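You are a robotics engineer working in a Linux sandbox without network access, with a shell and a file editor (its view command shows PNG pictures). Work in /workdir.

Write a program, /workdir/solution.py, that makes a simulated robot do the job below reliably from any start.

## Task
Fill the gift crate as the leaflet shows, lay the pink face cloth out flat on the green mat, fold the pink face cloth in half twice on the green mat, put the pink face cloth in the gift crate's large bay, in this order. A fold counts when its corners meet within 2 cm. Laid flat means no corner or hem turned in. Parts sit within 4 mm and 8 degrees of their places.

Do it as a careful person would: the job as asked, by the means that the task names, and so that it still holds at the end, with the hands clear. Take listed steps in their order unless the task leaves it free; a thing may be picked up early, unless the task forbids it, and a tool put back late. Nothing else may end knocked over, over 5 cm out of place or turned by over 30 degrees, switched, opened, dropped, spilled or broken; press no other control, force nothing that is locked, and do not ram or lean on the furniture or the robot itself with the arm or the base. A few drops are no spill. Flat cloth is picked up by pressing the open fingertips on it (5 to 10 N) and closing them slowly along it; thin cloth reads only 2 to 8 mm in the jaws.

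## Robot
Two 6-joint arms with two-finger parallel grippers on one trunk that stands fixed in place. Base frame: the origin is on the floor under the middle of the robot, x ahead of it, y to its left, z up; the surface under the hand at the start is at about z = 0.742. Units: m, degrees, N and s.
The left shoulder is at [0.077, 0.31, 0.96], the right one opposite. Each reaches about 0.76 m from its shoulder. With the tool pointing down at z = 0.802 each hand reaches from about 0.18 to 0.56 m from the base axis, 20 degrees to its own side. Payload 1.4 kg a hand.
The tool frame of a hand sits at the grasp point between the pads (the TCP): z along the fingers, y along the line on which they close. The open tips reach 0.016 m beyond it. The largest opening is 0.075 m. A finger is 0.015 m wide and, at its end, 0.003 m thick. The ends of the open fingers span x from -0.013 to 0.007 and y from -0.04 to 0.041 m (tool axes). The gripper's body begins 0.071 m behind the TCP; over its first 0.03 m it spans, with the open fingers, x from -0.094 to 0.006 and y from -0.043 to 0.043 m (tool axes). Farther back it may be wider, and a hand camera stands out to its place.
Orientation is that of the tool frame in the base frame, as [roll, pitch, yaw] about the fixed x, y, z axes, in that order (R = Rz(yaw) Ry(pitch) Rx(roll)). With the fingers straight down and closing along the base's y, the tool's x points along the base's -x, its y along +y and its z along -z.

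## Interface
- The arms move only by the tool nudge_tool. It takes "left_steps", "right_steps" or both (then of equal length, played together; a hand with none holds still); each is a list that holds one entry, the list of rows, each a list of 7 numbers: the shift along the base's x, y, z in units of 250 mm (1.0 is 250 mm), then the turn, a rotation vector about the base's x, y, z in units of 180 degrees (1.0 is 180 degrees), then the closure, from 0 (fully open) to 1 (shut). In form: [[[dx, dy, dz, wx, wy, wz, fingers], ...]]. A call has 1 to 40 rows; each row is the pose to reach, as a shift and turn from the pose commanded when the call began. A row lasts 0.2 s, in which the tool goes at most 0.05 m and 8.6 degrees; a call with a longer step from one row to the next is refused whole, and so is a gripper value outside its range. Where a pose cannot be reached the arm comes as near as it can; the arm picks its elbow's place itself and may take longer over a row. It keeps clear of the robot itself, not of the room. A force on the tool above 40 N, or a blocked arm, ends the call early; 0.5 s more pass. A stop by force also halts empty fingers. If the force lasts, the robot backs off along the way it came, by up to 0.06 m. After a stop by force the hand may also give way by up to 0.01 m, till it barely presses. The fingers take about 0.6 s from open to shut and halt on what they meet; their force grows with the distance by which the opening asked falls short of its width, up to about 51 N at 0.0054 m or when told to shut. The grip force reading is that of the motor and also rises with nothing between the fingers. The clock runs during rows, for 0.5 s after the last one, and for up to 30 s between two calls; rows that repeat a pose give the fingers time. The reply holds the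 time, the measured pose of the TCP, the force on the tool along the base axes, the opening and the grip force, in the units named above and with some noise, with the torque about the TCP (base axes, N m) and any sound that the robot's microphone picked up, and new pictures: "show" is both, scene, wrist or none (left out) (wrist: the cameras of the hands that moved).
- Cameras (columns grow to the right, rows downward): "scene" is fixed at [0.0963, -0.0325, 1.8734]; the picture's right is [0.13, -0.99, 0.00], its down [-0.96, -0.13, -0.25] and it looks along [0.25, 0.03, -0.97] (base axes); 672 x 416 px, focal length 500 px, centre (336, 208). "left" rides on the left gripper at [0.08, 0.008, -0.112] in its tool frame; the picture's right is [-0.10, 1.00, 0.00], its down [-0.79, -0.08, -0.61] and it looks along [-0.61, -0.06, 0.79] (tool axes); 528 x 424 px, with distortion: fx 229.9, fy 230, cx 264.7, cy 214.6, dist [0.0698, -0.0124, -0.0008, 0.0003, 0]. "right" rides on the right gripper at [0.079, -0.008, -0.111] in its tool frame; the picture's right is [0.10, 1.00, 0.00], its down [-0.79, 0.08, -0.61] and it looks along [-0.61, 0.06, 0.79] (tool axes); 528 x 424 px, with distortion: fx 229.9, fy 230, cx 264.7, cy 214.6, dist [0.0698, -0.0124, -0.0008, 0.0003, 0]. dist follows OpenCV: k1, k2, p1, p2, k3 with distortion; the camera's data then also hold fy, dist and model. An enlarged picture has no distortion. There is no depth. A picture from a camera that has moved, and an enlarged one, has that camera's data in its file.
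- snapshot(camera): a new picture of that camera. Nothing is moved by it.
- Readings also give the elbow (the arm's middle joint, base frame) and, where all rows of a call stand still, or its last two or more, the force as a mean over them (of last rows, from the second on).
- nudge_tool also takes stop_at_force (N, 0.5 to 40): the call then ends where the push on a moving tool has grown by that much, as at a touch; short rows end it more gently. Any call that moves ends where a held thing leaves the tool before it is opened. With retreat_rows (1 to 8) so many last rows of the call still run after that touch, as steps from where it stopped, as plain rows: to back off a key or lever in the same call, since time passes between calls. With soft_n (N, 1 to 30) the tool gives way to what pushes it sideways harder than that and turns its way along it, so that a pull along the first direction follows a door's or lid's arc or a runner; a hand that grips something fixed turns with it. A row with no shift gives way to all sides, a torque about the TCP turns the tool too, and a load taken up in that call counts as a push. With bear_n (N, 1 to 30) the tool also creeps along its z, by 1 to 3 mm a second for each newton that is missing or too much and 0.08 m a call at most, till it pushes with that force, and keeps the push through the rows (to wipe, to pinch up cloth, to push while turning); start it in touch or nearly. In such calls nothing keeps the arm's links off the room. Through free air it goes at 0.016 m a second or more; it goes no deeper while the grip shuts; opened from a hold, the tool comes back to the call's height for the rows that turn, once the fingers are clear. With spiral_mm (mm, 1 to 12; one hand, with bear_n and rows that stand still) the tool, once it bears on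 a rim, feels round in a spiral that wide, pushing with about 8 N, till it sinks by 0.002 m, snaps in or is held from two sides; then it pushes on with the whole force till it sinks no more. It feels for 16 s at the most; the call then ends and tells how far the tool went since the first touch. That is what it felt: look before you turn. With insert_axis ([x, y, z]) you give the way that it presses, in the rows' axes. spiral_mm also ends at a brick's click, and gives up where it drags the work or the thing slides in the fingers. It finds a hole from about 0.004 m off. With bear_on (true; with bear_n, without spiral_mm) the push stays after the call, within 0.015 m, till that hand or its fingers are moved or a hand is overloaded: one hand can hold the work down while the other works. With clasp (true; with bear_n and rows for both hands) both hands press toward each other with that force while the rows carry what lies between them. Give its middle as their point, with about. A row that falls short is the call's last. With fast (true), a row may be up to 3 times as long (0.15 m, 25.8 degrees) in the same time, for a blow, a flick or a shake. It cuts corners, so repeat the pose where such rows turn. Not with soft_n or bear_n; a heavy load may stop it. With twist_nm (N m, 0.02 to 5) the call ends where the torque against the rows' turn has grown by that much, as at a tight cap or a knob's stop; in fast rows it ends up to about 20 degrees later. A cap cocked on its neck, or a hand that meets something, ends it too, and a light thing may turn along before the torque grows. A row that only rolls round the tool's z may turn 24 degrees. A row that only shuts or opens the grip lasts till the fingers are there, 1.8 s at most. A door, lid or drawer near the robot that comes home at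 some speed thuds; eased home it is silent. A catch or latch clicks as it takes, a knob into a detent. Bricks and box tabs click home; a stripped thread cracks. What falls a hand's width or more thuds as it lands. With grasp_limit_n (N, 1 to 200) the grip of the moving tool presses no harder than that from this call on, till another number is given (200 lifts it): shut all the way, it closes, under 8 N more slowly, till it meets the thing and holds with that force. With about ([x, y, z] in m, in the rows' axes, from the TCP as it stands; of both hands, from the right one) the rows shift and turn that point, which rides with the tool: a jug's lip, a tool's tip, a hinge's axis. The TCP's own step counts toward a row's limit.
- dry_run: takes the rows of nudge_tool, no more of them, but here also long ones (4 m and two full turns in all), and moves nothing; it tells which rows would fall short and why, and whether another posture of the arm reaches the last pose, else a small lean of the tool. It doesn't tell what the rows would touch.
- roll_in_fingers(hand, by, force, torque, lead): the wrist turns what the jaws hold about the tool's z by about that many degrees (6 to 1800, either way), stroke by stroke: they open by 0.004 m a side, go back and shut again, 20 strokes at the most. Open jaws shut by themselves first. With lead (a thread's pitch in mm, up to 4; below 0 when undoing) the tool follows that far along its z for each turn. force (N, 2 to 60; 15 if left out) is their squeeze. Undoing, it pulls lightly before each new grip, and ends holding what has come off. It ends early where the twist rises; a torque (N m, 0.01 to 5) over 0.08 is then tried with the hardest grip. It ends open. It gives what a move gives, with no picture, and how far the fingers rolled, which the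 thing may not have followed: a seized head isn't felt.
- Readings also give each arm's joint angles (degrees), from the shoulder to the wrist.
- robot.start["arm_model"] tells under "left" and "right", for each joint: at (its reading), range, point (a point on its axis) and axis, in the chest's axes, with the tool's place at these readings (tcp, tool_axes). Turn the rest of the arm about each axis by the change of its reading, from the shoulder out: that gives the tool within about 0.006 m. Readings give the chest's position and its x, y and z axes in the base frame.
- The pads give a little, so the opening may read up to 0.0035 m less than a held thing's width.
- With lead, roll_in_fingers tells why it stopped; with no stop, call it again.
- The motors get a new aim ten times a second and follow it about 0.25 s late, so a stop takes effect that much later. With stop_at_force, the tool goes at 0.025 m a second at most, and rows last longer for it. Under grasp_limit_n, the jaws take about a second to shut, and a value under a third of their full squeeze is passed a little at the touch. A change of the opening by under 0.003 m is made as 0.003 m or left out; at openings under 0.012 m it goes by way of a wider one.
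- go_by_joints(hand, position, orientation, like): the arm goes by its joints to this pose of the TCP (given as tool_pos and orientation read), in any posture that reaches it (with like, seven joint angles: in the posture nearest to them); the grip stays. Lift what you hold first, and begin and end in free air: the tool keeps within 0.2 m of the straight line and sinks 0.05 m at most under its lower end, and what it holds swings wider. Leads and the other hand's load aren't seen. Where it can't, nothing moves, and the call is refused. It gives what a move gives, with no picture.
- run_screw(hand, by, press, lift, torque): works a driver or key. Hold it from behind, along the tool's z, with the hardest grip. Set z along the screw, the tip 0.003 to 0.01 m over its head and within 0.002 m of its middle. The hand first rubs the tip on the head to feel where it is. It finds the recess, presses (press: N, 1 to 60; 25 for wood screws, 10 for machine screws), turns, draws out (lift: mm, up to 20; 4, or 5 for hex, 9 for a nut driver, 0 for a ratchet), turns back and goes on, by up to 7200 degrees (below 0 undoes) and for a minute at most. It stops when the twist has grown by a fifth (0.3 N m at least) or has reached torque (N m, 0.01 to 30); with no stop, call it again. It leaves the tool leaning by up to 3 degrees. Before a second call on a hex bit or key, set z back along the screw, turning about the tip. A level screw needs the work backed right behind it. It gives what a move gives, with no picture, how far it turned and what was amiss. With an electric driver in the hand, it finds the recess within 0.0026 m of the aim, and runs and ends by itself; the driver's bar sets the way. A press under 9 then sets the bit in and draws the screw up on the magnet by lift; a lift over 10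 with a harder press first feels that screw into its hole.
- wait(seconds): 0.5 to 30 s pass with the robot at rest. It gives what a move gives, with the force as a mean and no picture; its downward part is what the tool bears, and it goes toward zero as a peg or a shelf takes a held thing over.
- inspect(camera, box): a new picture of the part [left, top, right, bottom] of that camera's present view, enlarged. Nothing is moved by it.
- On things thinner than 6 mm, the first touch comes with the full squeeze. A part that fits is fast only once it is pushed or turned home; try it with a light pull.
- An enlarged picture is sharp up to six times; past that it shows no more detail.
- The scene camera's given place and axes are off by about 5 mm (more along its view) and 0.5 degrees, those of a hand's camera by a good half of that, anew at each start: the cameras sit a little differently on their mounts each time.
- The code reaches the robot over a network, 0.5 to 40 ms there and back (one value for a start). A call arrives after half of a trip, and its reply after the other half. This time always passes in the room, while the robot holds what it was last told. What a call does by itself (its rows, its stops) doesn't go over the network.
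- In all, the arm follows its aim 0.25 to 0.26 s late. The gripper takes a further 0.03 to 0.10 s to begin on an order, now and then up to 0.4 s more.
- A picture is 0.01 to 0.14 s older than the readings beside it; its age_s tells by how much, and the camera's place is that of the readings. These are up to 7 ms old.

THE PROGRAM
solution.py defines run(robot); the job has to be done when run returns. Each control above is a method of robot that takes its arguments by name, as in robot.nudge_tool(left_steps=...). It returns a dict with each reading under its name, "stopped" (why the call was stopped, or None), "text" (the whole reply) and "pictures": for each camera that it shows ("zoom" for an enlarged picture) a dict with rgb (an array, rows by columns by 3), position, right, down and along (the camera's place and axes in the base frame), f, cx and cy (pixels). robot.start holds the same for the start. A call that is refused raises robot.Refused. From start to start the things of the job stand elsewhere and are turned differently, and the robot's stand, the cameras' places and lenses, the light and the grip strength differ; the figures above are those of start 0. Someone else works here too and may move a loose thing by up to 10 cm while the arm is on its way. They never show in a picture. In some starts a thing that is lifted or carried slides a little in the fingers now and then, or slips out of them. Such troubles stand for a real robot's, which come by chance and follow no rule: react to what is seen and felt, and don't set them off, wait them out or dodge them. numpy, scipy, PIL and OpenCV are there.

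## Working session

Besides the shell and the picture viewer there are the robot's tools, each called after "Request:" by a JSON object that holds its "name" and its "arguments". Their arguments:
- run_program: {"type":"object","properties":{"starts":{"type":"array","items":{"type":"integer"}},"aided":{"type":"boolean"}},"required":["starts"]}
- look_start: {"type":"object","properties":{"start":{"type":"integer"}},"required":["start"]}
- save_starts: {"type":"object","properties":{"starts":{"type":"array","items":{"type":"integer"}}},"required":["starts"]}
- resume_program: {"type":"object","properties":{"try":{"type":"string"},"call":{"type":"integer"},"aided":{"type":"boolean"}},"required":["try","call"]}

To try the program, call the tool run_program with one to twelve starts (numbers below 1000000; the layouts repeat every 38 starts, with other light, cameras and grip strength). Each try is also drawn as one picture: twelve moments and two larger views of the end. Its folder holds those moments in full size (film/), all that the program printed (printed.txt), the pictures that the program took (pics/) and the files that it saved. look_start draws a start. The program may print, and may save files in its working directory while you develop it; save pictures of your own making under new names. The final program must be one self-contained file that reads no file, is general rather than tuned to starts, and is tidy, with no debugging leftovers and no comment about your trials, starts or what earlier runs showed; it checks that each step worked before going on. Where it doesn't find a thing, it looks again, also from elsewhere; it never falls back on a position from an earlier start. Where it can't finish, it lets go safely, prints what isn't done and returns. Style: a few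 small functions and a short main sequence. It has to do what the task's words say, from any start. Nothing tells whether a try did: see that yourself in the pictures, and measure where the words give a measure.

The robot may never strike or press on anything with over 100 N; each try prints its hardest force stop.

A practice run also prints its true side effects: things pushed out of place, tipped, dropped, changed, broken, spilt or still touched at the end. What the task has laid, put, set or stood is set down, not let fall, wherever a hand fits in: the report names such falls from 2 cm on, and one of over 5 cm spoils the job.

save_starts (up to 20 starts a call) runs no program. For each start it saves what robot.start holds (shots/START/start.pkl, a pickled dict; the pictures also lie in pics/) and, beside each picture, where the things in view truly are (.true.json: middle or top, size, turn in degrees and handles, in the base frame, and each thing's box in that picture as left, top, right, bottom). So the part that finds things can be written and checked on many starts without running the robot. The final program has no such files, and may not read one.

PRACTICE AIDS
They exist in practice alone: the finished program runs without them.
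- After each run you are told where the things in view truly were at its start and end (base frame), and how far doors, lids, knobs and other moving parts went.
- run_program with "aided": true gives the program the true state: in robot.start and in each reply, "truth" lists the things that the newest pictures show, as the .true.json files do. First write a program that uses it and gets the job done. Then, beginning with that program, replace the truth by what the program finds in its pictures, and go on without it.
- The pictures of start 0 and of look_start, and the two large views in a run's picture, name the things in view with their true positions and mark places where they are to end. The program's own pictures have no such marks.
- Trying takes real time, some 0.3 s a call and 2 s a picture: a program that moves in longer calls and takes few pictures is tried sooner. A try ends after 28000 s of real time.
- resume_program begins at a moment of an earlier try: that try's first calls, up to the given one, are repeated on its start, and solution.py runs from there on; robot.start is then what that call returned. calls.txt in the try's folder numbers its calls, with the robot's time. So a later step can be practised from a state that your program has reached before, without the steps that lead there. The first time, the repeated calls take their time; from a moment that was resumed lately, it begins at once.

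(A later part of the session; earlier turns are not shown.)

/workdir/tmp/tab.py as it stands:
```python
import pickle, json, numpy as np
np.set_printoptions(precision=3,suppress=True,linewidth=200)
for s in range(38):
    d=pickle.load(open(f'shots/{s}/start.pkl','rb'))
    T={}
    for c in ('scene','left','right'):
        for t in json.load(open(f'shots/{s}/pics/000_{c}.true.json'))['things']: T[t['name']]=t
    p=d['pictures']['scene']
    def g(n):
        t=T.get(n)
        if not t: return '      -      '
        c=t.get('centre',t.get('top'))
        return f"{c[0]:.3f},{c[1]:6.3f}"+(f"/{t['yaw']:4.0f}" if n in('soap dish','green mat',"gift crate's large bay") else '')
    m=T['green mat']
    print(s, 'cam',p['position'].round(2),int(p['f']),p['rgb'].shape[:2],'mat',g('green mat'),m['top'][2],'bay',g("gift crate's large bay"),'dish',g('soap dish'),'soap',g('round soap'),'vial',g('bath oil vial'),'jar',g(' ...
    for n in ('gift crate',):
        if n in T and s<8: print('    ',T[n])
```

View /workdir/tmp/m12.png

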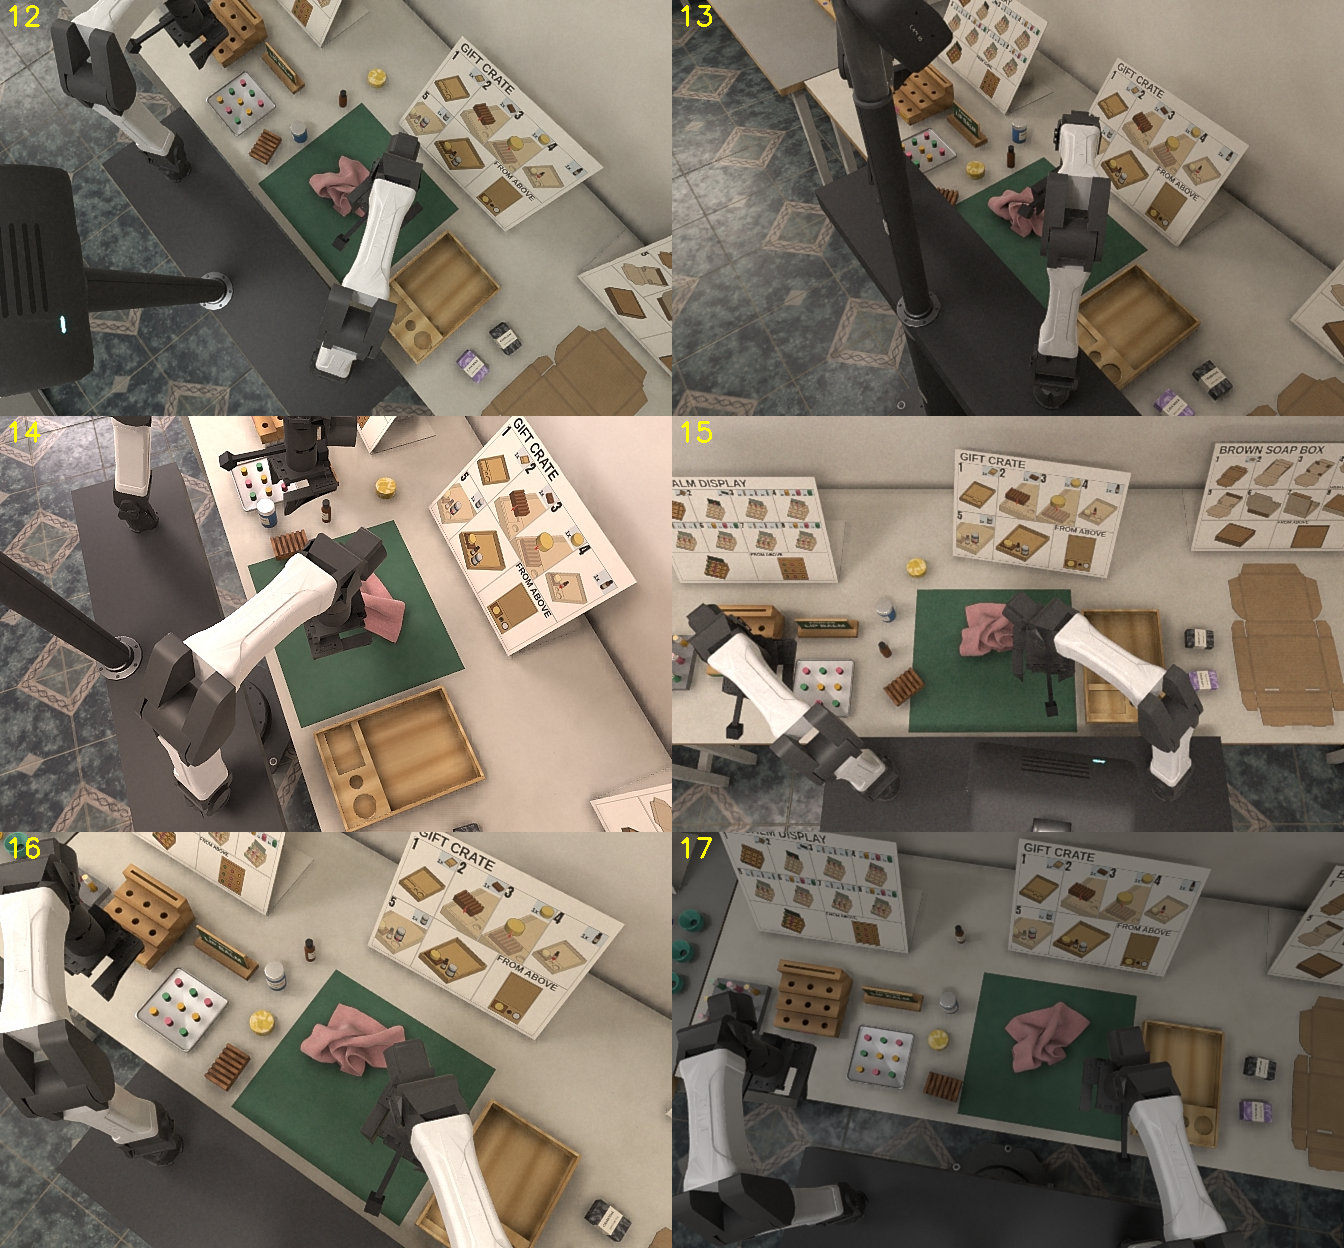

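View /workdir/tmp/m18.png

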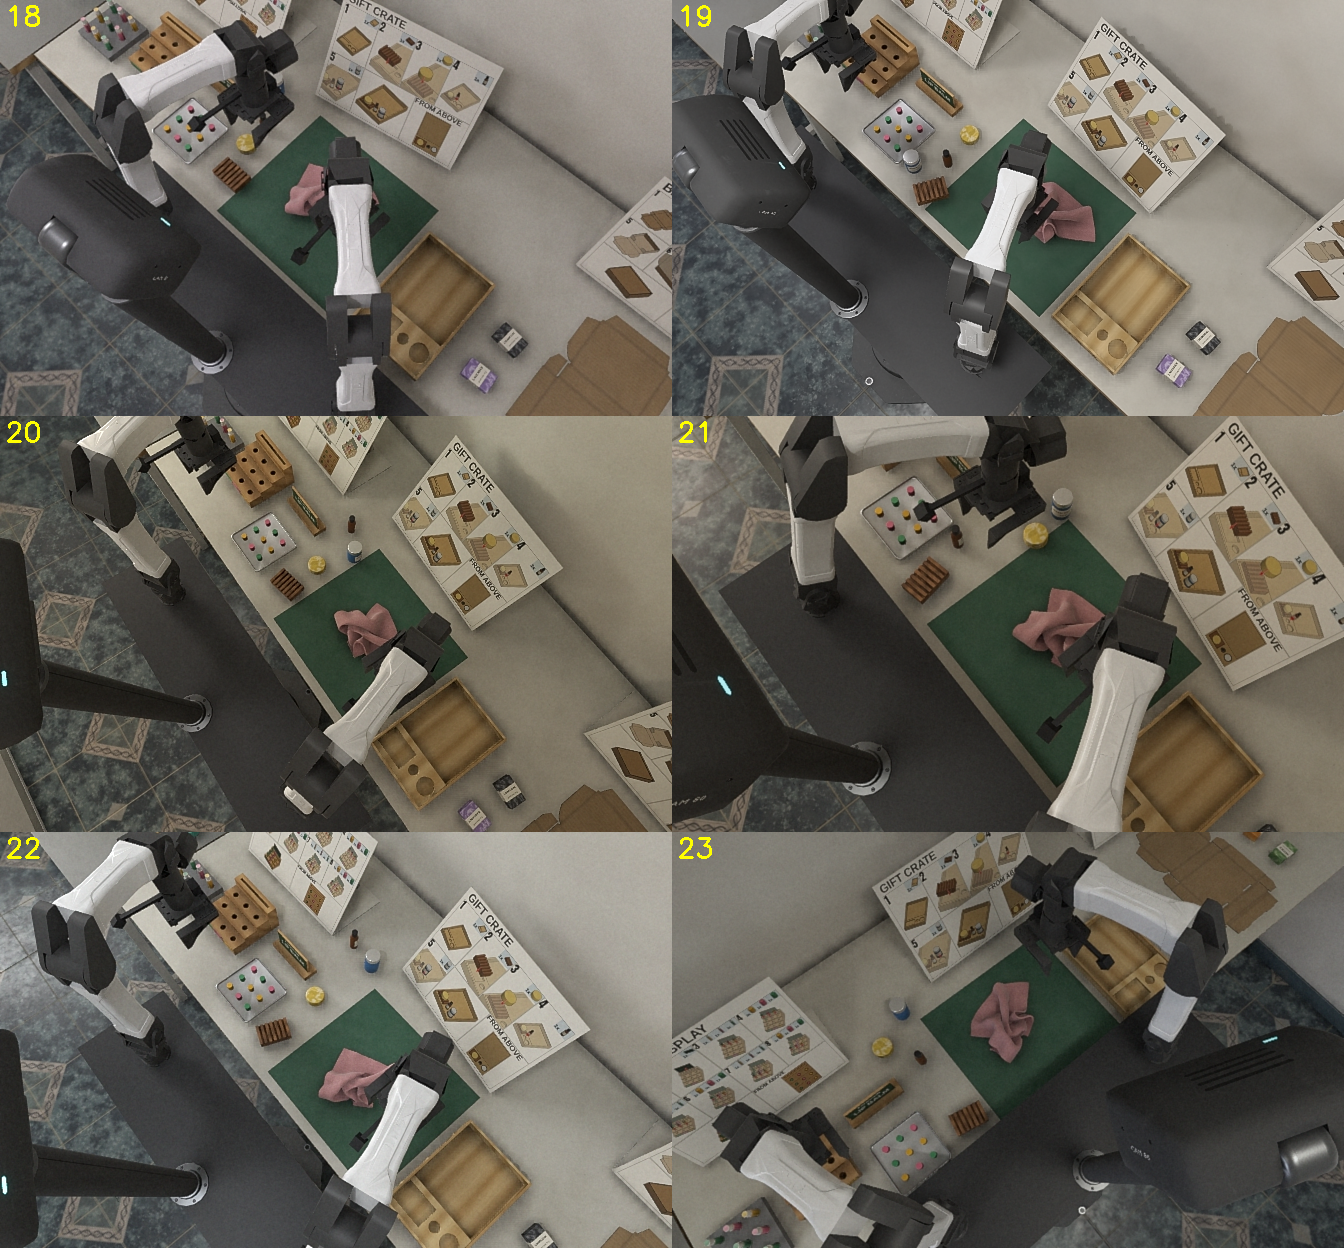

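```bash
cd /workdir; sed -i "s/m=T\['green mat'\]/m=T.get('green mat',{'top':[0,0,0]})/; s/for s in range(38)/for s in range(19,38)/" tmp/tab.py; python3 tmp/tab.py
cat > solution.py <<'E'
import numpy as np, cv2
def run(robot):
    c = robot.start["pictures"]["scene"]
    print(robot.start.get("truth"))
    r = robot.inspect(camera="scene", box=[432,0,672,250])
    print(r["text"]); print({k:v for k,v in r["pictures"]["zoom"].items() if k!="rgb"}, r["pictures"]["zoom"]["rgb"].shape)
    r = robot.inspect(camera="scene", box=[480,140,620,240])
    print({k:v for k,v in r["pictures"]["zoom"].items() if k!="rgb"}, r["pictures"]["zoom"]["rgb"].shape)
    r = robot.inspect(camera="scene", box=[310,265,500,416])
    r = robot.inspect(camera="scene", box=[200,50,420,170])
    r = robot.inspect(camera="scene", box=[0,0,672,416])
    print({k:v for k,v in r["pictures"]["zoom"].items() if k!="rgb"}, r["pictures"]["zoom"]["rgb"].shape)
    r = robot.inspect(camera="left", box=[160,100,360,300])
    print({k:v for k,v in r["pictures"]["zoom"].items() if k!="rgb"}, r["pictures"]["zoom"]["rgb"].shape)
    print(r.keys())
E
```

```text
19 cam [-0.   -0.44  2.15] 571 (416, 672) mat       -       0 bay 0.452,-0.450/  90 dish 0.288, 0.101/ -29 soap 0.477, 0.146 vial 0.378, 0.130 jar 0.308, 0.190 open 0.36
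20 cam [ 0.19 -0.25  1.84] 403 (416, 672) mat 0.433,-0.075/  90 0.742 bay 0.452,-0.400/  90 dish 0.332, 0.189/ -79 soap 0.437, 0.189 vial 0.592, 0.229 jar 0.545, 0.151 open 0.34
21 cam [ 0.1  -0.19  1.82] 556 (416, 672) mat 0.383,-0.025/  90 0.742 bay 0.402,-0.350/  90 dish 0.247, 0.254/  11 soap 0.488, 0.189 vial 0.352, 0.283 jar 0.571, 0.205 open 0.35
22 cam [ 0.18 -0.23  1.85] 433 (416, 672) mat 0.433,-0.075/  90 0.742 bay 0.452,-0.400/  90 dish 0.322, 0.204/ 158 soap 0.475, 0.215 vial 0.669, 0.274 jar 0.661, 0.188 open 0.34
23 cam [0.06 0.15 1.85] 437 (416, 672) mat 0.333,-0.125/  90 0.742 bay 0.352,-0.450/  90 dish 0.228, 0.139/-101 soap 0.514, 0.202 vial 0.424, 0.142 jar 0.566, 0.107 open 0.36
24 cam [ 0.21 -0.14  1.81] 504 (416, 672) mat 0.433, 0.025/  90 0.742 bay 0.452,-0.300/  90 dish 0.301, 0.287/  14 soap 0.456, 0.314 vial 0.531, 0.267 jar 0.645, 0.319 open 0.33
25 cam [ 0.07 -0.4   2.09] 571 (416, 672) mat 0.383, 0.025/  90 0.742 bay 0.402,-0.300/  90 dish 0.243, 0.306/  34 soap 0.397, 0.268 vial 0.492, 0.307 jar 0.609, 0.268 open 0.33
26 cam [-0.06 -0.17  2.2 ] 571 (416, 672) mat       -       0 bay 0.452,-0.450/  90 dish 0.288, 0.154/ -63 soap 0.462, 0.164 vial 0.537, 0.155 jar 0.625, 0.129 open 0.34
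27 cam [0.06 0.77 1.19] 571 (416, 672) mat 0.333,-0.025/  90 0.742 bay 0.352,-0.350/  90 dish 0.494, 0.304/ -80 soap 0.356, 0.231 vial 0.426, 0.264 jar 0.225, 0.239 open 0.34
28 cam [ 0.03 -0.69  1.37] 501 (416, 672) mat 0.433, 0.025/  90 0.742 bay 0.452,-0.300/  90 dish 0.309, 0.297/ -71 soap 0.499, 0.300 vial 0.740, 0.271 jar 0.395, 0.308 open 0.34
29 cam [-0.51  0.62  2.18] 571 (416, 672) mat 0.333,-0.025/  90 0.742 bay 0.352,-0.350/  90 dish 0.243, 0.233/ 139 soap 0.515, 0.211 vial 0.584, 0.266 jar 0.364, 0.246 open 0.34
30 cam [ 0.17 -0.18  1.88] 443 (416, 672) mat 0.383,-0.125/  90 0.742 bay 0.402,-0.450/  90 dish 0.256, 0.124/ -58 soap 0.450, 0.161 vial 0.379, 0.131 jar 0.628, 0.164 open 0.33
31 cam [0.06 0.12 1.85] 405 (416, 672) mat 0.383,-0.125/  90 0.742 bay 0.402,-0.450/  90 dish 0.257, 0.149/  89 soap 0.350, 0.155 vial 0.609, 0.186 jar 0.450, 0.148 open 0.36
32 cam [0.04 0.06 2.16] 571 (416, 672) mat 0.433,-0.025/  90 0.742 bay 0.452,-0.350/  90 dish 0.303, 0.209/ 100 soap 0.448, 0.275 vial 0.677, 0.182 jar 0.751, 0.176 open 0.34
33 cam [ 0.   -0.24  1.87] 480 (416, 672) mat 0.383,-0.275/  90 0.742 bay 0.402,-0.600/  90 dish 0.242,-0.017/  75 soap 0.348,-0.019 vial 0.686,-0.092 jar 0.489, 0.018 open 0.34
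34 cam [ 0.16 -0.16  1.85] 513 (416, 672) mat 0.433,-0.025/  90 0.742 bay 0.452,-0.350/  90 dish 0.306, 0.212/ -21 soap 0.574, 0.258 vial 0.425, 0.213 jar 0.444, 0.273 open 0.33
35 cam [-0.28  1.49  2.3 ] 571 (416, 672) mat 0.333,-0.075/  90 0.742 bay 0.352,-0.400/  90 dish 0.218, 0.165/ 101 soap 0.328, 0.178 vial 0.238, 0.246 jar 0.619, 0.105 open 0.34
36 cam [0.07 0.13 1.83] 418 (416, 672) mat 0.383,-0.075/  90 0.742 bay 0.402,-0.400/  90 dish 0.271, 0.207/-171 soap 0.371, 0.202 vial 0.473, 0.188 jar 0.587, 0.250 open 0.35
37 cam [ 0.18 -0.08  1.87] 452 (416, 672) mat 0.383,-0.075/  90 0.742 bay 0.402,-0.400/  90 dish 0.269, 0.194/-157 soap 0.434, 0.193 vial 0.549, 0.224 jar 0.648, 0.157 open 0.33
```

Request:
{"name": "run_program", "arguments": {"starts": [14], "aided": true}}

```text
start 14: the program ran to its end; ended at 0 s after 6 calls; force stops 0; side effects: none; picture: runs/004_start14/film.png
truly, at the start (base frame, m): soap dish middle [0.356, 0.192, 0.753], turned -3.0 degrees; round soap middle [0.636, 0.268, 0.752], turned -169.0 degrees; bath oil vial middle [0.466, 0.24, 0.776], turned -80.0 degrees; salt jar middle [0.329, 0.283, 0.773], turned -90.0 degrees; pink face cloth middle [0.448, 0.005, 0.763], its own corners [[0.437, 0.08, 0.748], [0.395, -0.017, 0.745], [0.501, -0.124, 0.745], [0.498, 0.094, 0.747]], 34% lying open; green mat top [0.433, -0.025, 0.742], turned 90.0 degrees; gift crate's large bay top [0.452, -0.35, 0.745], turned 90.0 degrees; yellow cap middle [0.353, 0.359, 0.753], turned -90.0 degrees; pink cap middle [0.394, 0.359, 0.753], turned -90.0 degrees; green cap middle [0.312, 0.359, 0.753], turned -90.0 degrees; yellow cap middle [0.353, 0.4, 0.753], turned -90.0 degrees; green cap middle [0.394,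 0.4, 0.753], turned -90.0 degrees; pink cap middle [0.312, 0.4, 0.753], turned -90.0 degrees; cap tray middle [0.353, 0.4, 0.744], turned -90.0 degrees; gift crate middle [0.408, -0.35, 0.756], turned -90.0 degrees; display sign middle [0.508, 0.4, 0.78], turned -90.0 degrees
truly, at the end (base frame, m): soap dish middle [0.356, 0.192, 0.753], turned -3.0 degrees; round soap middle [0.636, 0.268, 0.752], turned -169.0 degrees; bath oil vial middle [0.466, 0.24, 0.776], turned -80.0 degrees; salt jar middle [0.329, 0.283, 0.773], turned -90.0 degrees; pink face cloth middle [0.448, 0.005, 0.763], its own corners [[0.437, 0.08, 0.748], [0.395, -0.017, 0.745], [0.501, -0.124, 0.745], [0.498, 0.094, 0.747]], 34% lying open; green mat top [0.433, -0.025, 0.742], turned 90.0 degrees; gift crate's large bay top [0.452, -0.35, 0.745], turned 90.0 degrees; yellow cap middle [0.353, 0.359, 0.753], turned -90.0 degrees; pink cap middle [0.394, 0.359, 0.753], turned -90.0 degrees; green cap middle [0.312, 0.359, 0.753], turned -90.0 degrees; yellow cap middle [0.353, 0.4, 0.753], turned -90.0 degrees; green cap middle [0.394, 0.4, 0.753], turned -90.0 degrees; pink cap middle [0.312, 0.4, 0.753], turned -90.0 degrees; cap tray middle [0.353, 0.4, 0.744], turned -90.0 degrees; gift crate middle [0.408, -0.35, 0.756], turned -90.0 degrees; display sign middle [0.508, 0.4, 0.78], turned -90.0 degrees
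ft crate's large bay", 'top': [0.452, -0.35, 0.745], 'size': [0.188, 0.19], 'yaw': 90.0}, {'name': 'yellow cap', 'centre': [0.353, 0.359, 0.753], 'size': [0.016, 0.016, 0.018], 'yaw': -90.0, 'tilt': 0, 'foot_top_z': [0.744, 0.762]}, {'name': 'pink cap', 'centre': [0.394, 0.359, 0.753], 'size': [0.016, 0.016, 0.018], 'yaw': -90.0, 'tilt': 0, 'foot_top_z': [0.744, 0.762]}, {'name': 'green cap', 'centre': [0.312, 0.359, 0.753], 'size': [0.016, 0.016, 0.018], 'yaw': -90.0, 'tilt': 0, 'foot_top_z': [0.744, 0.762]}, {'name': 'yellow cap', 'centre': [0.353, 0.4, 0.753], 'size': [0.016, 0.016, 0.018], 'yaw': -90.0, 'tilt': 0, 'foot_top_z': [0.744, 0.762]}, {'name': 'green cap', 'centre': [0.394, 0.4, 0.753], 'size': [0.016, 0.016, 0.018], 'yaw': -90.0, 'tilt': 0, 'foot_top_z': [0.744, 0.762]}, {'name': 'pink cap', 'centre': [0.312, 0.4, 0.753], 'size': [0.016, 0.016, 0.018], 'yaw': -90.0, 'tilt': 0, 'foot_top_z': [0.744, 0.762]}, {'name': 'cap tray', 'centre': [0.353, 0.4, 0.744], 'size': [0.15, 0.15, 0.009], 'yaw': -90.0, 'tilt': 0, 'foot_top_z': [0.74, 0.749]}, {'name': 'gift crate', 'centre': [0.408, -0.35, 0.756], 'size': [0.2, 0.29, 0.032], 'yaw': -90.0, 'tilt': 0, 'foot_top_z': [0.74, 0.772]}, {'name': 'display sign', 'centre': [0.508, 0.4, 0.78], 'size': [0.13, 0.006, 0.07], 'yaw': -90.0, 'tilt': 0, 'foot_top_z': [0.745, 0.815]}]
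1.66 times; it has an f, cx and cy of its own
{'position': array([ 0.2613, -0.3958,  1.7354]), 'right': array([ 0.9397, -0.342 ,  0.    ]), 'down': array([-0.3191, -0.8768, -0.3598]), 'along': array([ 0.123 ,  0.3381, -0.933 ]), 'f': 771.6, 'cx': 112.9, 'cy': 346.1, 'age_s': 0.041} (416, 672, 3)
{'position': array([ 0.2613, -0.3958,  1.7354]), 'right': array([ 0.9397, -0.342 ,  0.    ]), 'down': array([-0.3191, -0.8768, -0.3598]), 'along': array([ 0.123 ,  0.3381, -0.933 ]), 'f': 1928.9, 'cx': -554.2, 'cy': 282.9, 'age_s': 0.048} (416, 672, 3)
{'position': array([ 0.2613, -0.3958,  1.7354]), 'right': array([ 0.9397, -0.342 ,  0.    ]), 'down': array([-0.3191, -0.8768, -0.3598]), 'along': array([ 0.123 ,  0.3381, -0.933 ]), 'f': 463.7, 'cx': 336.0, 'cy': 208.0, 'age_s': 0.048} (416, 672, 3)
{'position': array([0.2726, 0.1873, 1.0718]), 'right': array([ 0.1055,  0.9944, -0.0104]), 'down': array([ 0.7821, -0.0764,  0.6184]), 'along': array([ 0.6142, -0.0734, -0.7858]), 'f': 495.2, 'cx': 273.7, 'cy': 242.5, 'age_s': 0.04} (425, 528, 3)
dict_keys(['stopped', 'text', '2.15 times; it has an f, cx and cy of its own', 'truth', 'pictures'])
```

```bash
cd /workdir; ls -R runs/004_start14; cat runs/004_start14/calls.txt; cd runs/004_start14/pics; python3 -c "
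import cv2,glob,numpy as np
f=sorted(glob.glob('*zoom*.png')); print(f)
ims=[cv2.imread(x) for x in f[:4]]
cv2.imwrite('/workdir/tmp/a.png',np.vstack([np.hstack(ims[:2]),np.hstack(ims[2:4])]))"
```

```text
runs/004_start14:
calls.txt
film
film.png
pics
printed.txt
solution.py

runs/004_start14/film:
00_0s.png
01_0s.png
02_0s.png
03_0s.png
04_0s.png
05_0s.png
06_0s.png
07_0s.png
08_0s.png
09_0s.png
10_0s.png
11_0s.png

runs/004_start14/pics:
000_left.json
000_left.png
000_right.json
000_right.png
000_scene.json
000_scene.png
001_zoom.json
001_zoom.png
002_zoom.json
002_zoom.png
003_zoom.json
003_zoom.png
004_zoom.json
004_zoom.png
005_zoom.json
005_zoom.png
006_zoom.json
006_zoom.png
1 0.0 s inspect
2 0.1 s inspect
3 0.1 s inspect
4 0.1 s inspect
5 0.2 s inspect
6 0.2 s inspect
['001_zoom.png', '002_zoom.png', '003_zoom.png', '004_zoom.png', '005_zoom.png', '006_zoom.png']
```

View /workdir/tmp/a.png

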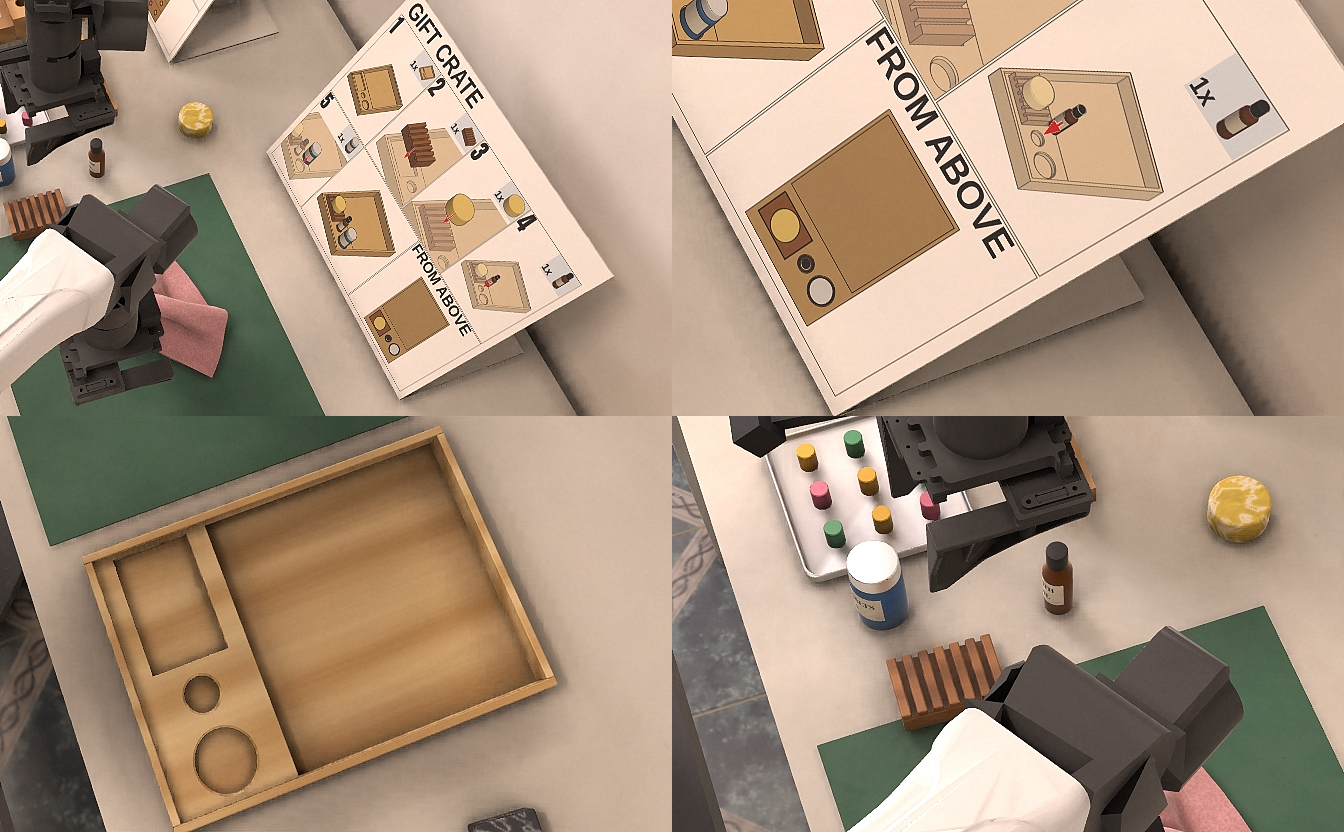

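View /workdir/runs/004_start14/film.png

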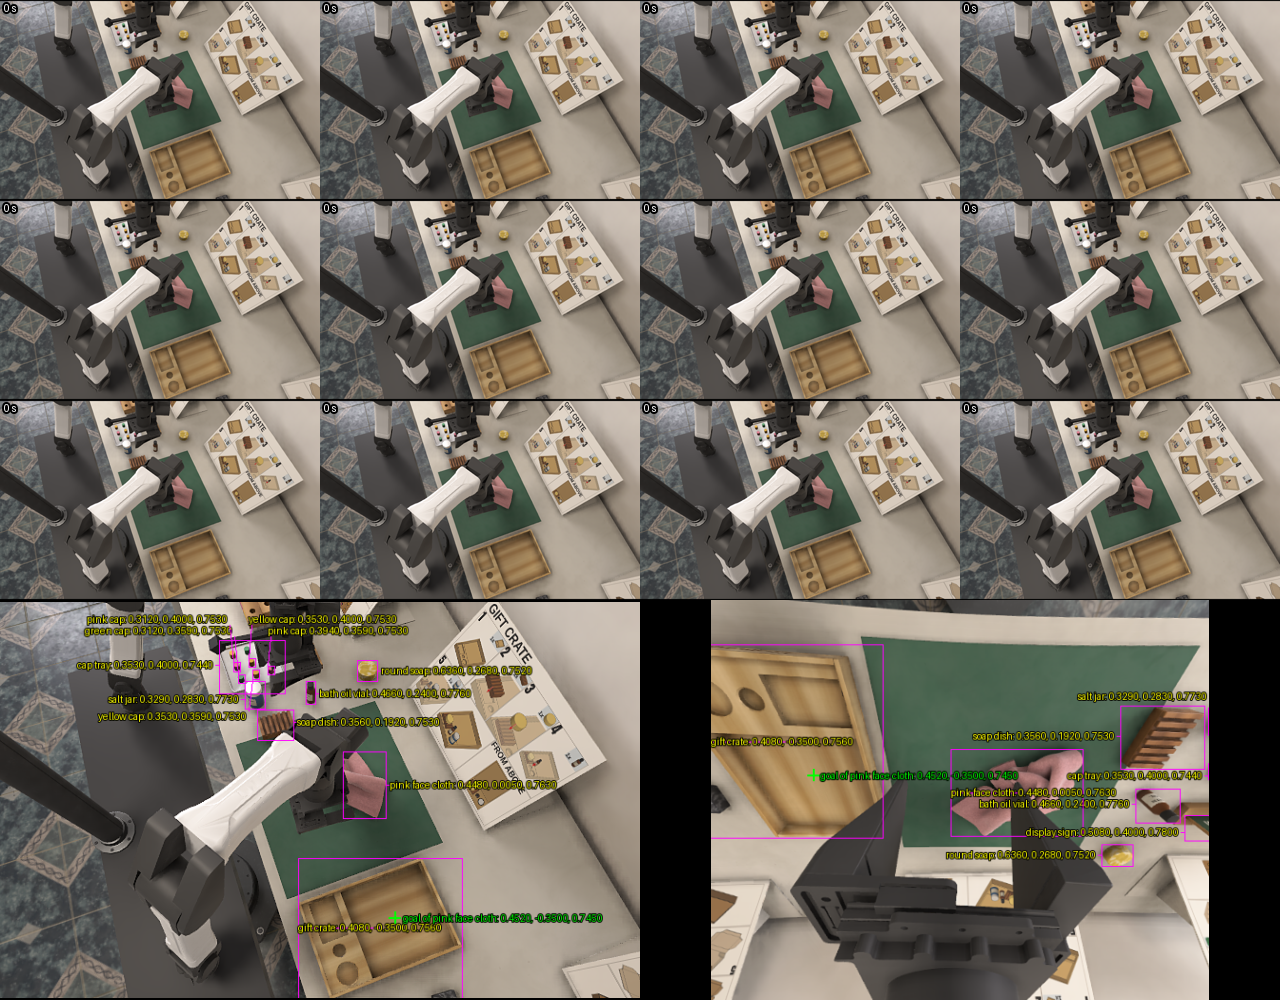

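```bash
cd /workdir
cat > solution.py <<'E'
import numpy as np, cv2
def run(robot):
    for b in ([272,0,382,62],[365,0,477,66],[268,45,380,112],[350,50,455,125]):
        r = robot.inspect(camera="scene", box=b)
    r = robot.inspect(camera="right", box=[180,130,330,250])
    r = robot.inspect(camera="right", box=[0,0,528,424])
E
```

```text
(no output)
```

Request:
{"name": "run_program", "arguments": {"starts": [0]}}

```text
start 0: the program ran to its end; ended at 0 s after 6 calls; force stops 0; side effects: none; picture: runs/005_start0/film.png
truly, at the start (base frame, m): soap dish middle [0.269, 0.167, 0.751], turned 171.0 degrees; round soap middle [0.556, 0.173, 0.752], turned 39.0 degrees; bath oil vial middle [0.459, 0.24, 0.776], turned 99.0 degrees; salt jar middle [0.592, 0.296, 0.773], turned -76.0 degrees; pink face cloth middle [0.452, -0.106, 0.763], its own corners [[0.458, -0.034, 0.746], [0.4, -0.115, 0.745], [0.478, -0.242, 0.745], [0.531, -0.034, 0.746]], 34% lying open; green mat top [0.433, -0.075, 0.742], turned 90.0 degrees; gift crate's large bay top [0.452, -0.4, 0.745], turned 90.0 degrees; yellow cap middle [0.312, 0.391, 0.753], turned -90.0 degrees; green cap middle [0.353, 0.391, 0.753], turned -90.0 degrees; pink cap middle [0.312, 0.35, 0.753], turned -90.0 degrees; yellow cap middle [0.353, 0.35, 0.753], turned -90.0 degrees; pink cap middle [0.394, 0.391, 0.753], turned -90.0 degrees; green cap middle [0.312, 0.309, 0.753], turned -90.0 degrees; cap tray middle [0.353, 0.35, 0.744], turned -90.0 degrees; green cap middle [0.394, 0.35, 0.753], turned -90.0 degrees; yellow cap middle [0.353, 0.309, 0.753], turned -90.0 degrees
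truly, at the end (base frame, m): soap dish middle [0.269, 0.167, 0.751], turned 171.0 degrees; round soap middle [0.556, 0.173, 0.752], turned 39.0 degrees; bath oil vial middle [0.459, 0.24, 0.776], turned 99.0 degrees; salt jar middle [0.592, 0.296, 0.773], turned -76.0 degrees; pink face cloth middle [0.452, -0.106, 0.763], its own corners [[0.458, -0.034, 0.746], [0.4, -0.115, 0.745], [0.478, -0.242, 0.745], [0.531, -0.034, 0.746]], 34% lying open; green mat top [0.433, -0.075, 0.742], turned 90.0 degrees; gift crate's large bay top [0.452, -0.4, 0.745], turned 90.0 degrees; yellow cap middle [0.312, 0.391, 0.753], turned -90.0 degrees; green cap middle [0.353, 0.391, 0.753], turned -90.0 degrees; pink cap middle [0.312, 0.35, 0.753], turned -90.0 degrees; yellow cap middle [0.353, 0.35, 0.753], turned -90.0 degrees; pink cap middle [0.394, 0.391, 0.753], turned -90.0 degrees; green cap middle [0.312, 0.309, 0.753], turned -90.0 degrees; cap tray middle [0.353, 0.35, 0.744], turned -90.0 degrees; green cap middle [0.394, 0.35, 0.753], turned -90.0 degrees; yellow cap middle [0.353, 0.309, 0.753], turned -90.0 degrees
```

```bash
cd /workdir; cat > tmp/grid.py <<'E'
import cv2,sys,numpy as np
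def grid(ims,cols,out,scale=1.0):
    h=max(i.shape[0] for i in ims); w=max(i.shape[1] for i in ims)
    ims=[cv2.copyMakeBorder(i if i.ndim==3 else cv2.cvtColor(i,cv2.COLOR_GRAY2BGR),0,h-i.shape[0],0,w-i.shape[1],0) for i in ims]
    while len(ims)%cols: ims.append(np.zeros_like(ims[0]))
    g=np.vstack([np.hstack(ims[i:i+cols]) for i in range(0,len(ims),cols)])
    if scale!=1: g=cv2.resize(g,None,fx=scale,fy=scale,interpolation=cv2.INTER_AREA)
    cv2.imwrite(out,g)
if __name__=='__main__':
    cols=int(sys.argv[1]); sc=float(sys.argv[2]); ims=[]
    for f in sys.argv[3:]:
        im=cv2.imread(f); cv2.putText(im,f.split('/')[-1][:-4],(3,18),0,0.6,(0,255,255),2); ims.append(im)
    grid(ims,cols,'/workdir/tmp/a.png',sc)
E
d=$(ls -d runs/*start0|tail -1); python3 tmp/grid.py 2 1 $d/pics/*zoom.png
```

```text
(no output)
```

View /workdir/tmp/a.png

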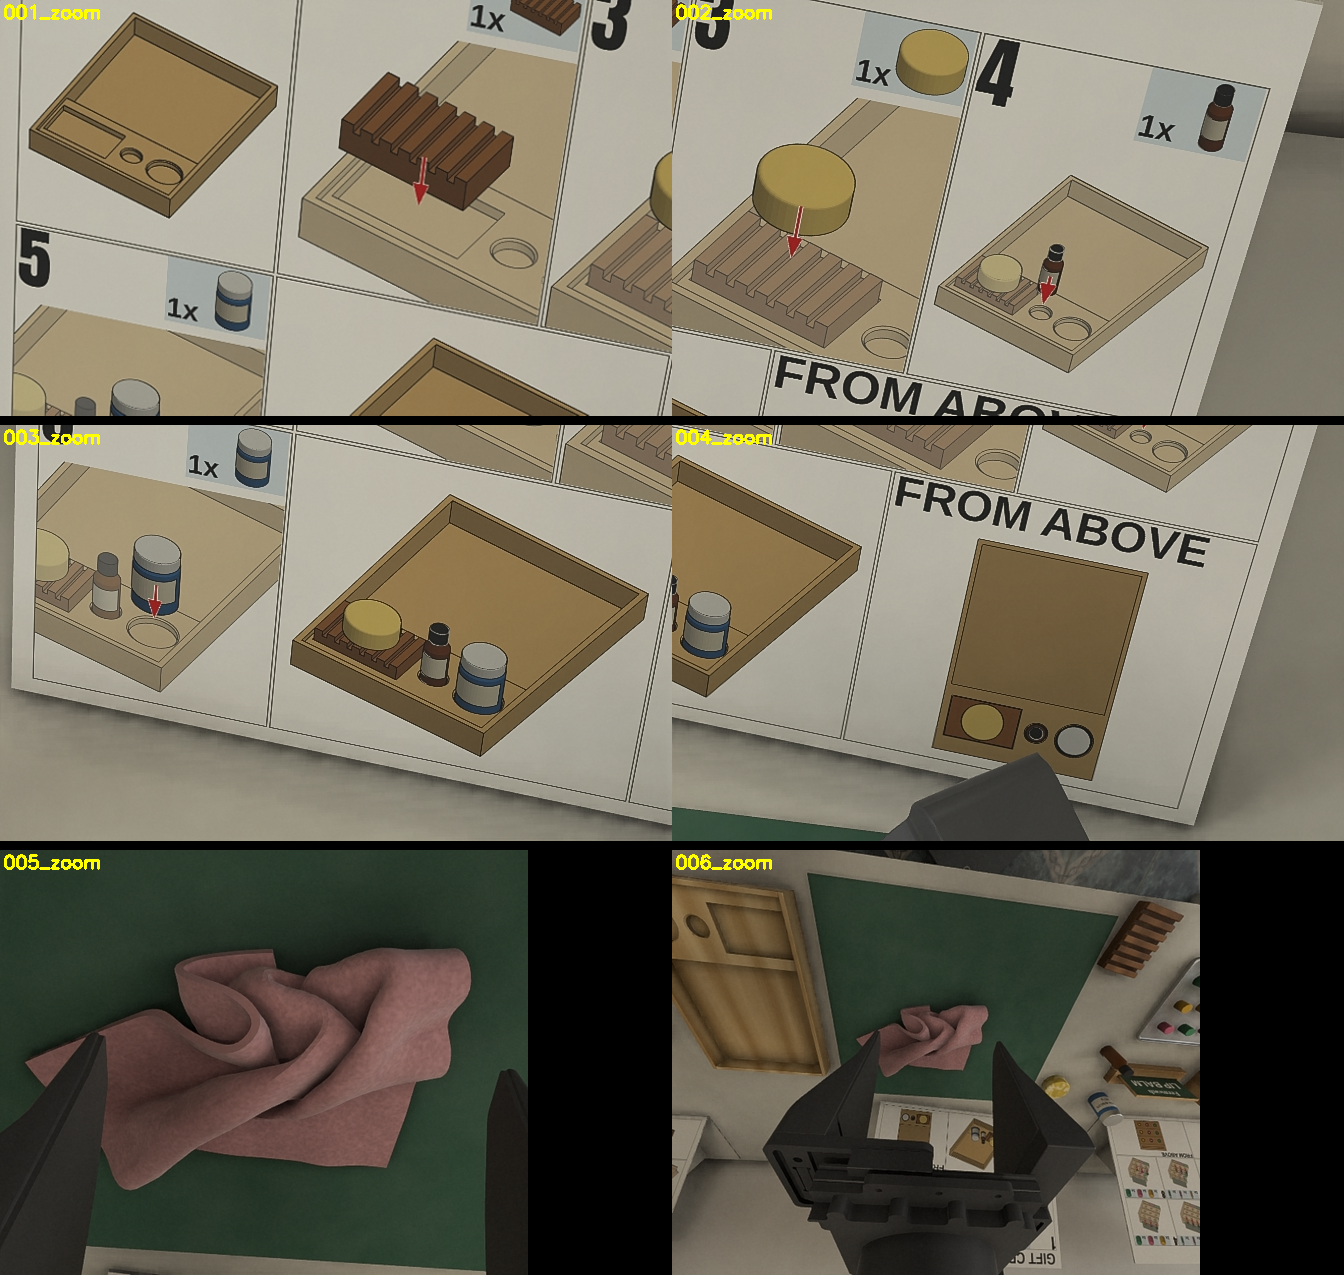

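```bash
cd /workdir; mkdir -p dev; cat > dev/base.py <<'E'
import pickle, time
import cv2
import numpy as np
from scipy.spatial.transform import Rotation
np.set_printoptions(precision=4, suppress=True, linewidth=200)

def rot(v): return Rotation.from_rotvec(v).as_matrix()
def rotvec(R): return Rotation.from_matrix(R).as_rotvec()
DOWN = np.diag([-1., 1., -1.])
def down(yaw=0, lean=0, toward=None):
    """fingers down; yaw deg about z; lean deg so that fingers point toward azimuth `toward`"""
    toward = yaw if toward is None else toward
    a = np.radians(toward)
    return rot(np.radians(lean)*np.array([np.sin(a), -np.cos(a), 0])) @ rot([0,0,np.radians(yaw)]) @ DOWN

class Rig:
    def __init__(s, robot):
        s.robot = robot; s.r = dict(robot.start); s.grip = {'left':0., 'right':0.}
        s.cmd = {h: s.pose(h) for h in ('left','right')}
        s.log = []
    def pose(s, h):
        return np.array(s.r[h+'_tool_pos']), Rotation.from_euler('xyz', s.r[h+'_orientation'], degrees=True).as_matrix()
    def take(s, r):
        s.r.update(r); s.log.append(r); return r
    def go(s, moves, speed=0.04, turn=7.5, hold=0, base='meas', **kw):
        """moves: {hand: [(p,R,grip),...]} waypoints"""
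        n = len(next(iter(moves.values())))
        cur = {h: (*(s.pose(h) if base=='meas' else s.cmd[h]), s.grip[h]) for h in moves}
        org = dict(cur); rows = {h: [] for h in moves}
        for i in range(n):
            nxt = {}
            for h in moves:
                p,R,g = moves[h][i]
                nxt[h] = (cur[h][0] if p is None else np.array(p,float), cur[h][1] if R is None else R, cur[h][2] if g is None else g)
            k = max(1, *[int(np.ceil(max(np.linalg.norm(nxt[h][0]-cur[h][0])/speed, np.degrees(np.linalg.norm(rotvec(nxt[h][1]@cur[h][1].T)))/turn))) for h in moves])
            for h in moves:
                w = rotvec(nxt[h][1]@cur[h][1].T)
                for j in range(1,k+1):
                    t=j/k
                    rows[h].append((cur[h][0]+t*(nxt[h][0]-cur[h][0]), rot(t*w)@cur[h][1], cur[h][2]+t*(nxt[h][2]-cur[h][2])))
            cur = nxt
        for h in moves: rows[h] += [rows[h][-1]]*hold
        N=len(rows[next(iter(moves))])
        for a in range(0,N,40):
            args={}
            for h in moves:
                args[h+'_steps']=[[[*((p-org[h][0])/0.25).tolist(), *(rotvec(R@org[h][1].T)/np.pi).tolist(), float(np.clip(g,0,1))] for p,R,g in rows[h][a:a+40]]]
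                e=rows[h][a:a+40][-1]
                s.cmd[h]=(s.cmd[h][0]+e[0]-org[h][0], e[1]@org[h][1].T@s.cmd[h][1]); org[h]=e; s.grip[h]=e[2]
            r=s.take(s.robot.nudge_tool(**args, **kw))
            if r['stopped']: break
        return r
    def to(s,h,p=None,R=None,g=None,**kw): return s.go({h:[(p,R,g)]},**kw)
    def err(s,h,p,R):
        q,Q=s.pose(h); return (q-p)*1000, np.degrees(rotvec(Q@R.T))
    def save(s,name='log'):
        pickle.dump(s.log, open(name+'.pkl','wb'))
def truth(r,name):
    for t in r.get('truth',[]):
        if t['name']==name: return t
E
cat > dev/e1.py <<'E'
def run(robot):
    g=Rig(robot); t0=time.time()
    mx,my=0.433,-0.075
    r=robot.dry_run(right_steps=[[[0,0,0.8,0,0,0,0],[1.8,0,0,0,0,0,0],[-0.6,0,-0.9,0,0,0,0]]]); print(r)
    g.to('left',[0.3,0.45,1.0])
    for p,R in [([0.3,-0.1,0.98],down(0)),([0.35,-0.15,0.9],down(30)),([0.4,-0.1,0.85],down(30)),([0.45,0.0,0.95],down(60)),([0.5,-0.1,0.95],down(0)),([0.35,-0.35,0.95],down(0)),([0.35,-0.35,0.95],down(90)),([0.35,-0.35,0.95],down(-90)),([0.35,-0.35,0.85],down(-90)),([0.35,-0.35,0.85],down(90)),([0.45,-0.35,0.9],down(0)),([0.35,-0.1,0.95],down(0,-25)),([0.45,-0.1,0.9],down(30,30))]:
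        p=np.array(p)
        r=g.to('right',p,R,base='cmd',show='wrist')
        print(p,'err',*g.err('right',p,R),r['right_ft_force'],r['right_joint angles'],r['stopped'],r['clock'],round(time.time()-t0,1))
    print(r['text'])
    p=np.array([0.32,-0.15,0.80]); R=down(20)
    g.to('right',p,R,g=1,base='cmd')
    for d in ([0,0,0],[2,0,0],[2,0,0],[2,0,0],[-2,0,0],[-2,0,0],[-2,0,0],[-2,0,0],[0,2,0],[0,2,0],[0,2,0],[0,-2,0],[0,-2,0],[0,-2,0],[0,0,2],[0,0,2],[0,0,2],[0,0,-2],[0,0,-2],[0,0,-2],[0,0,-2]):
        p=p+np.array(d)/1000
        r=g.to('right',p,R,base='cmd'); print(d,g.pose('right')[0]*1000,'err',*g.err('right',p,R),r['right_ft_force'])
    r=g.to('right',p-[0,0,0.06],R,base='cmd',stop_at_force=4,show='wrist'); print(r['text'],r['stopped'],round(time.time()-t0,1))
    r=g.take(robot.wait(seconds=1)); print(r['text'])
    r=g.to('right',g.pose('right')[0]+[0,0,0.03],None,show='wrist'); print(r['text'])
    g.save()
E
cat dev/base.py dev/e1.py > solution.py
```

```text
(no output)
```

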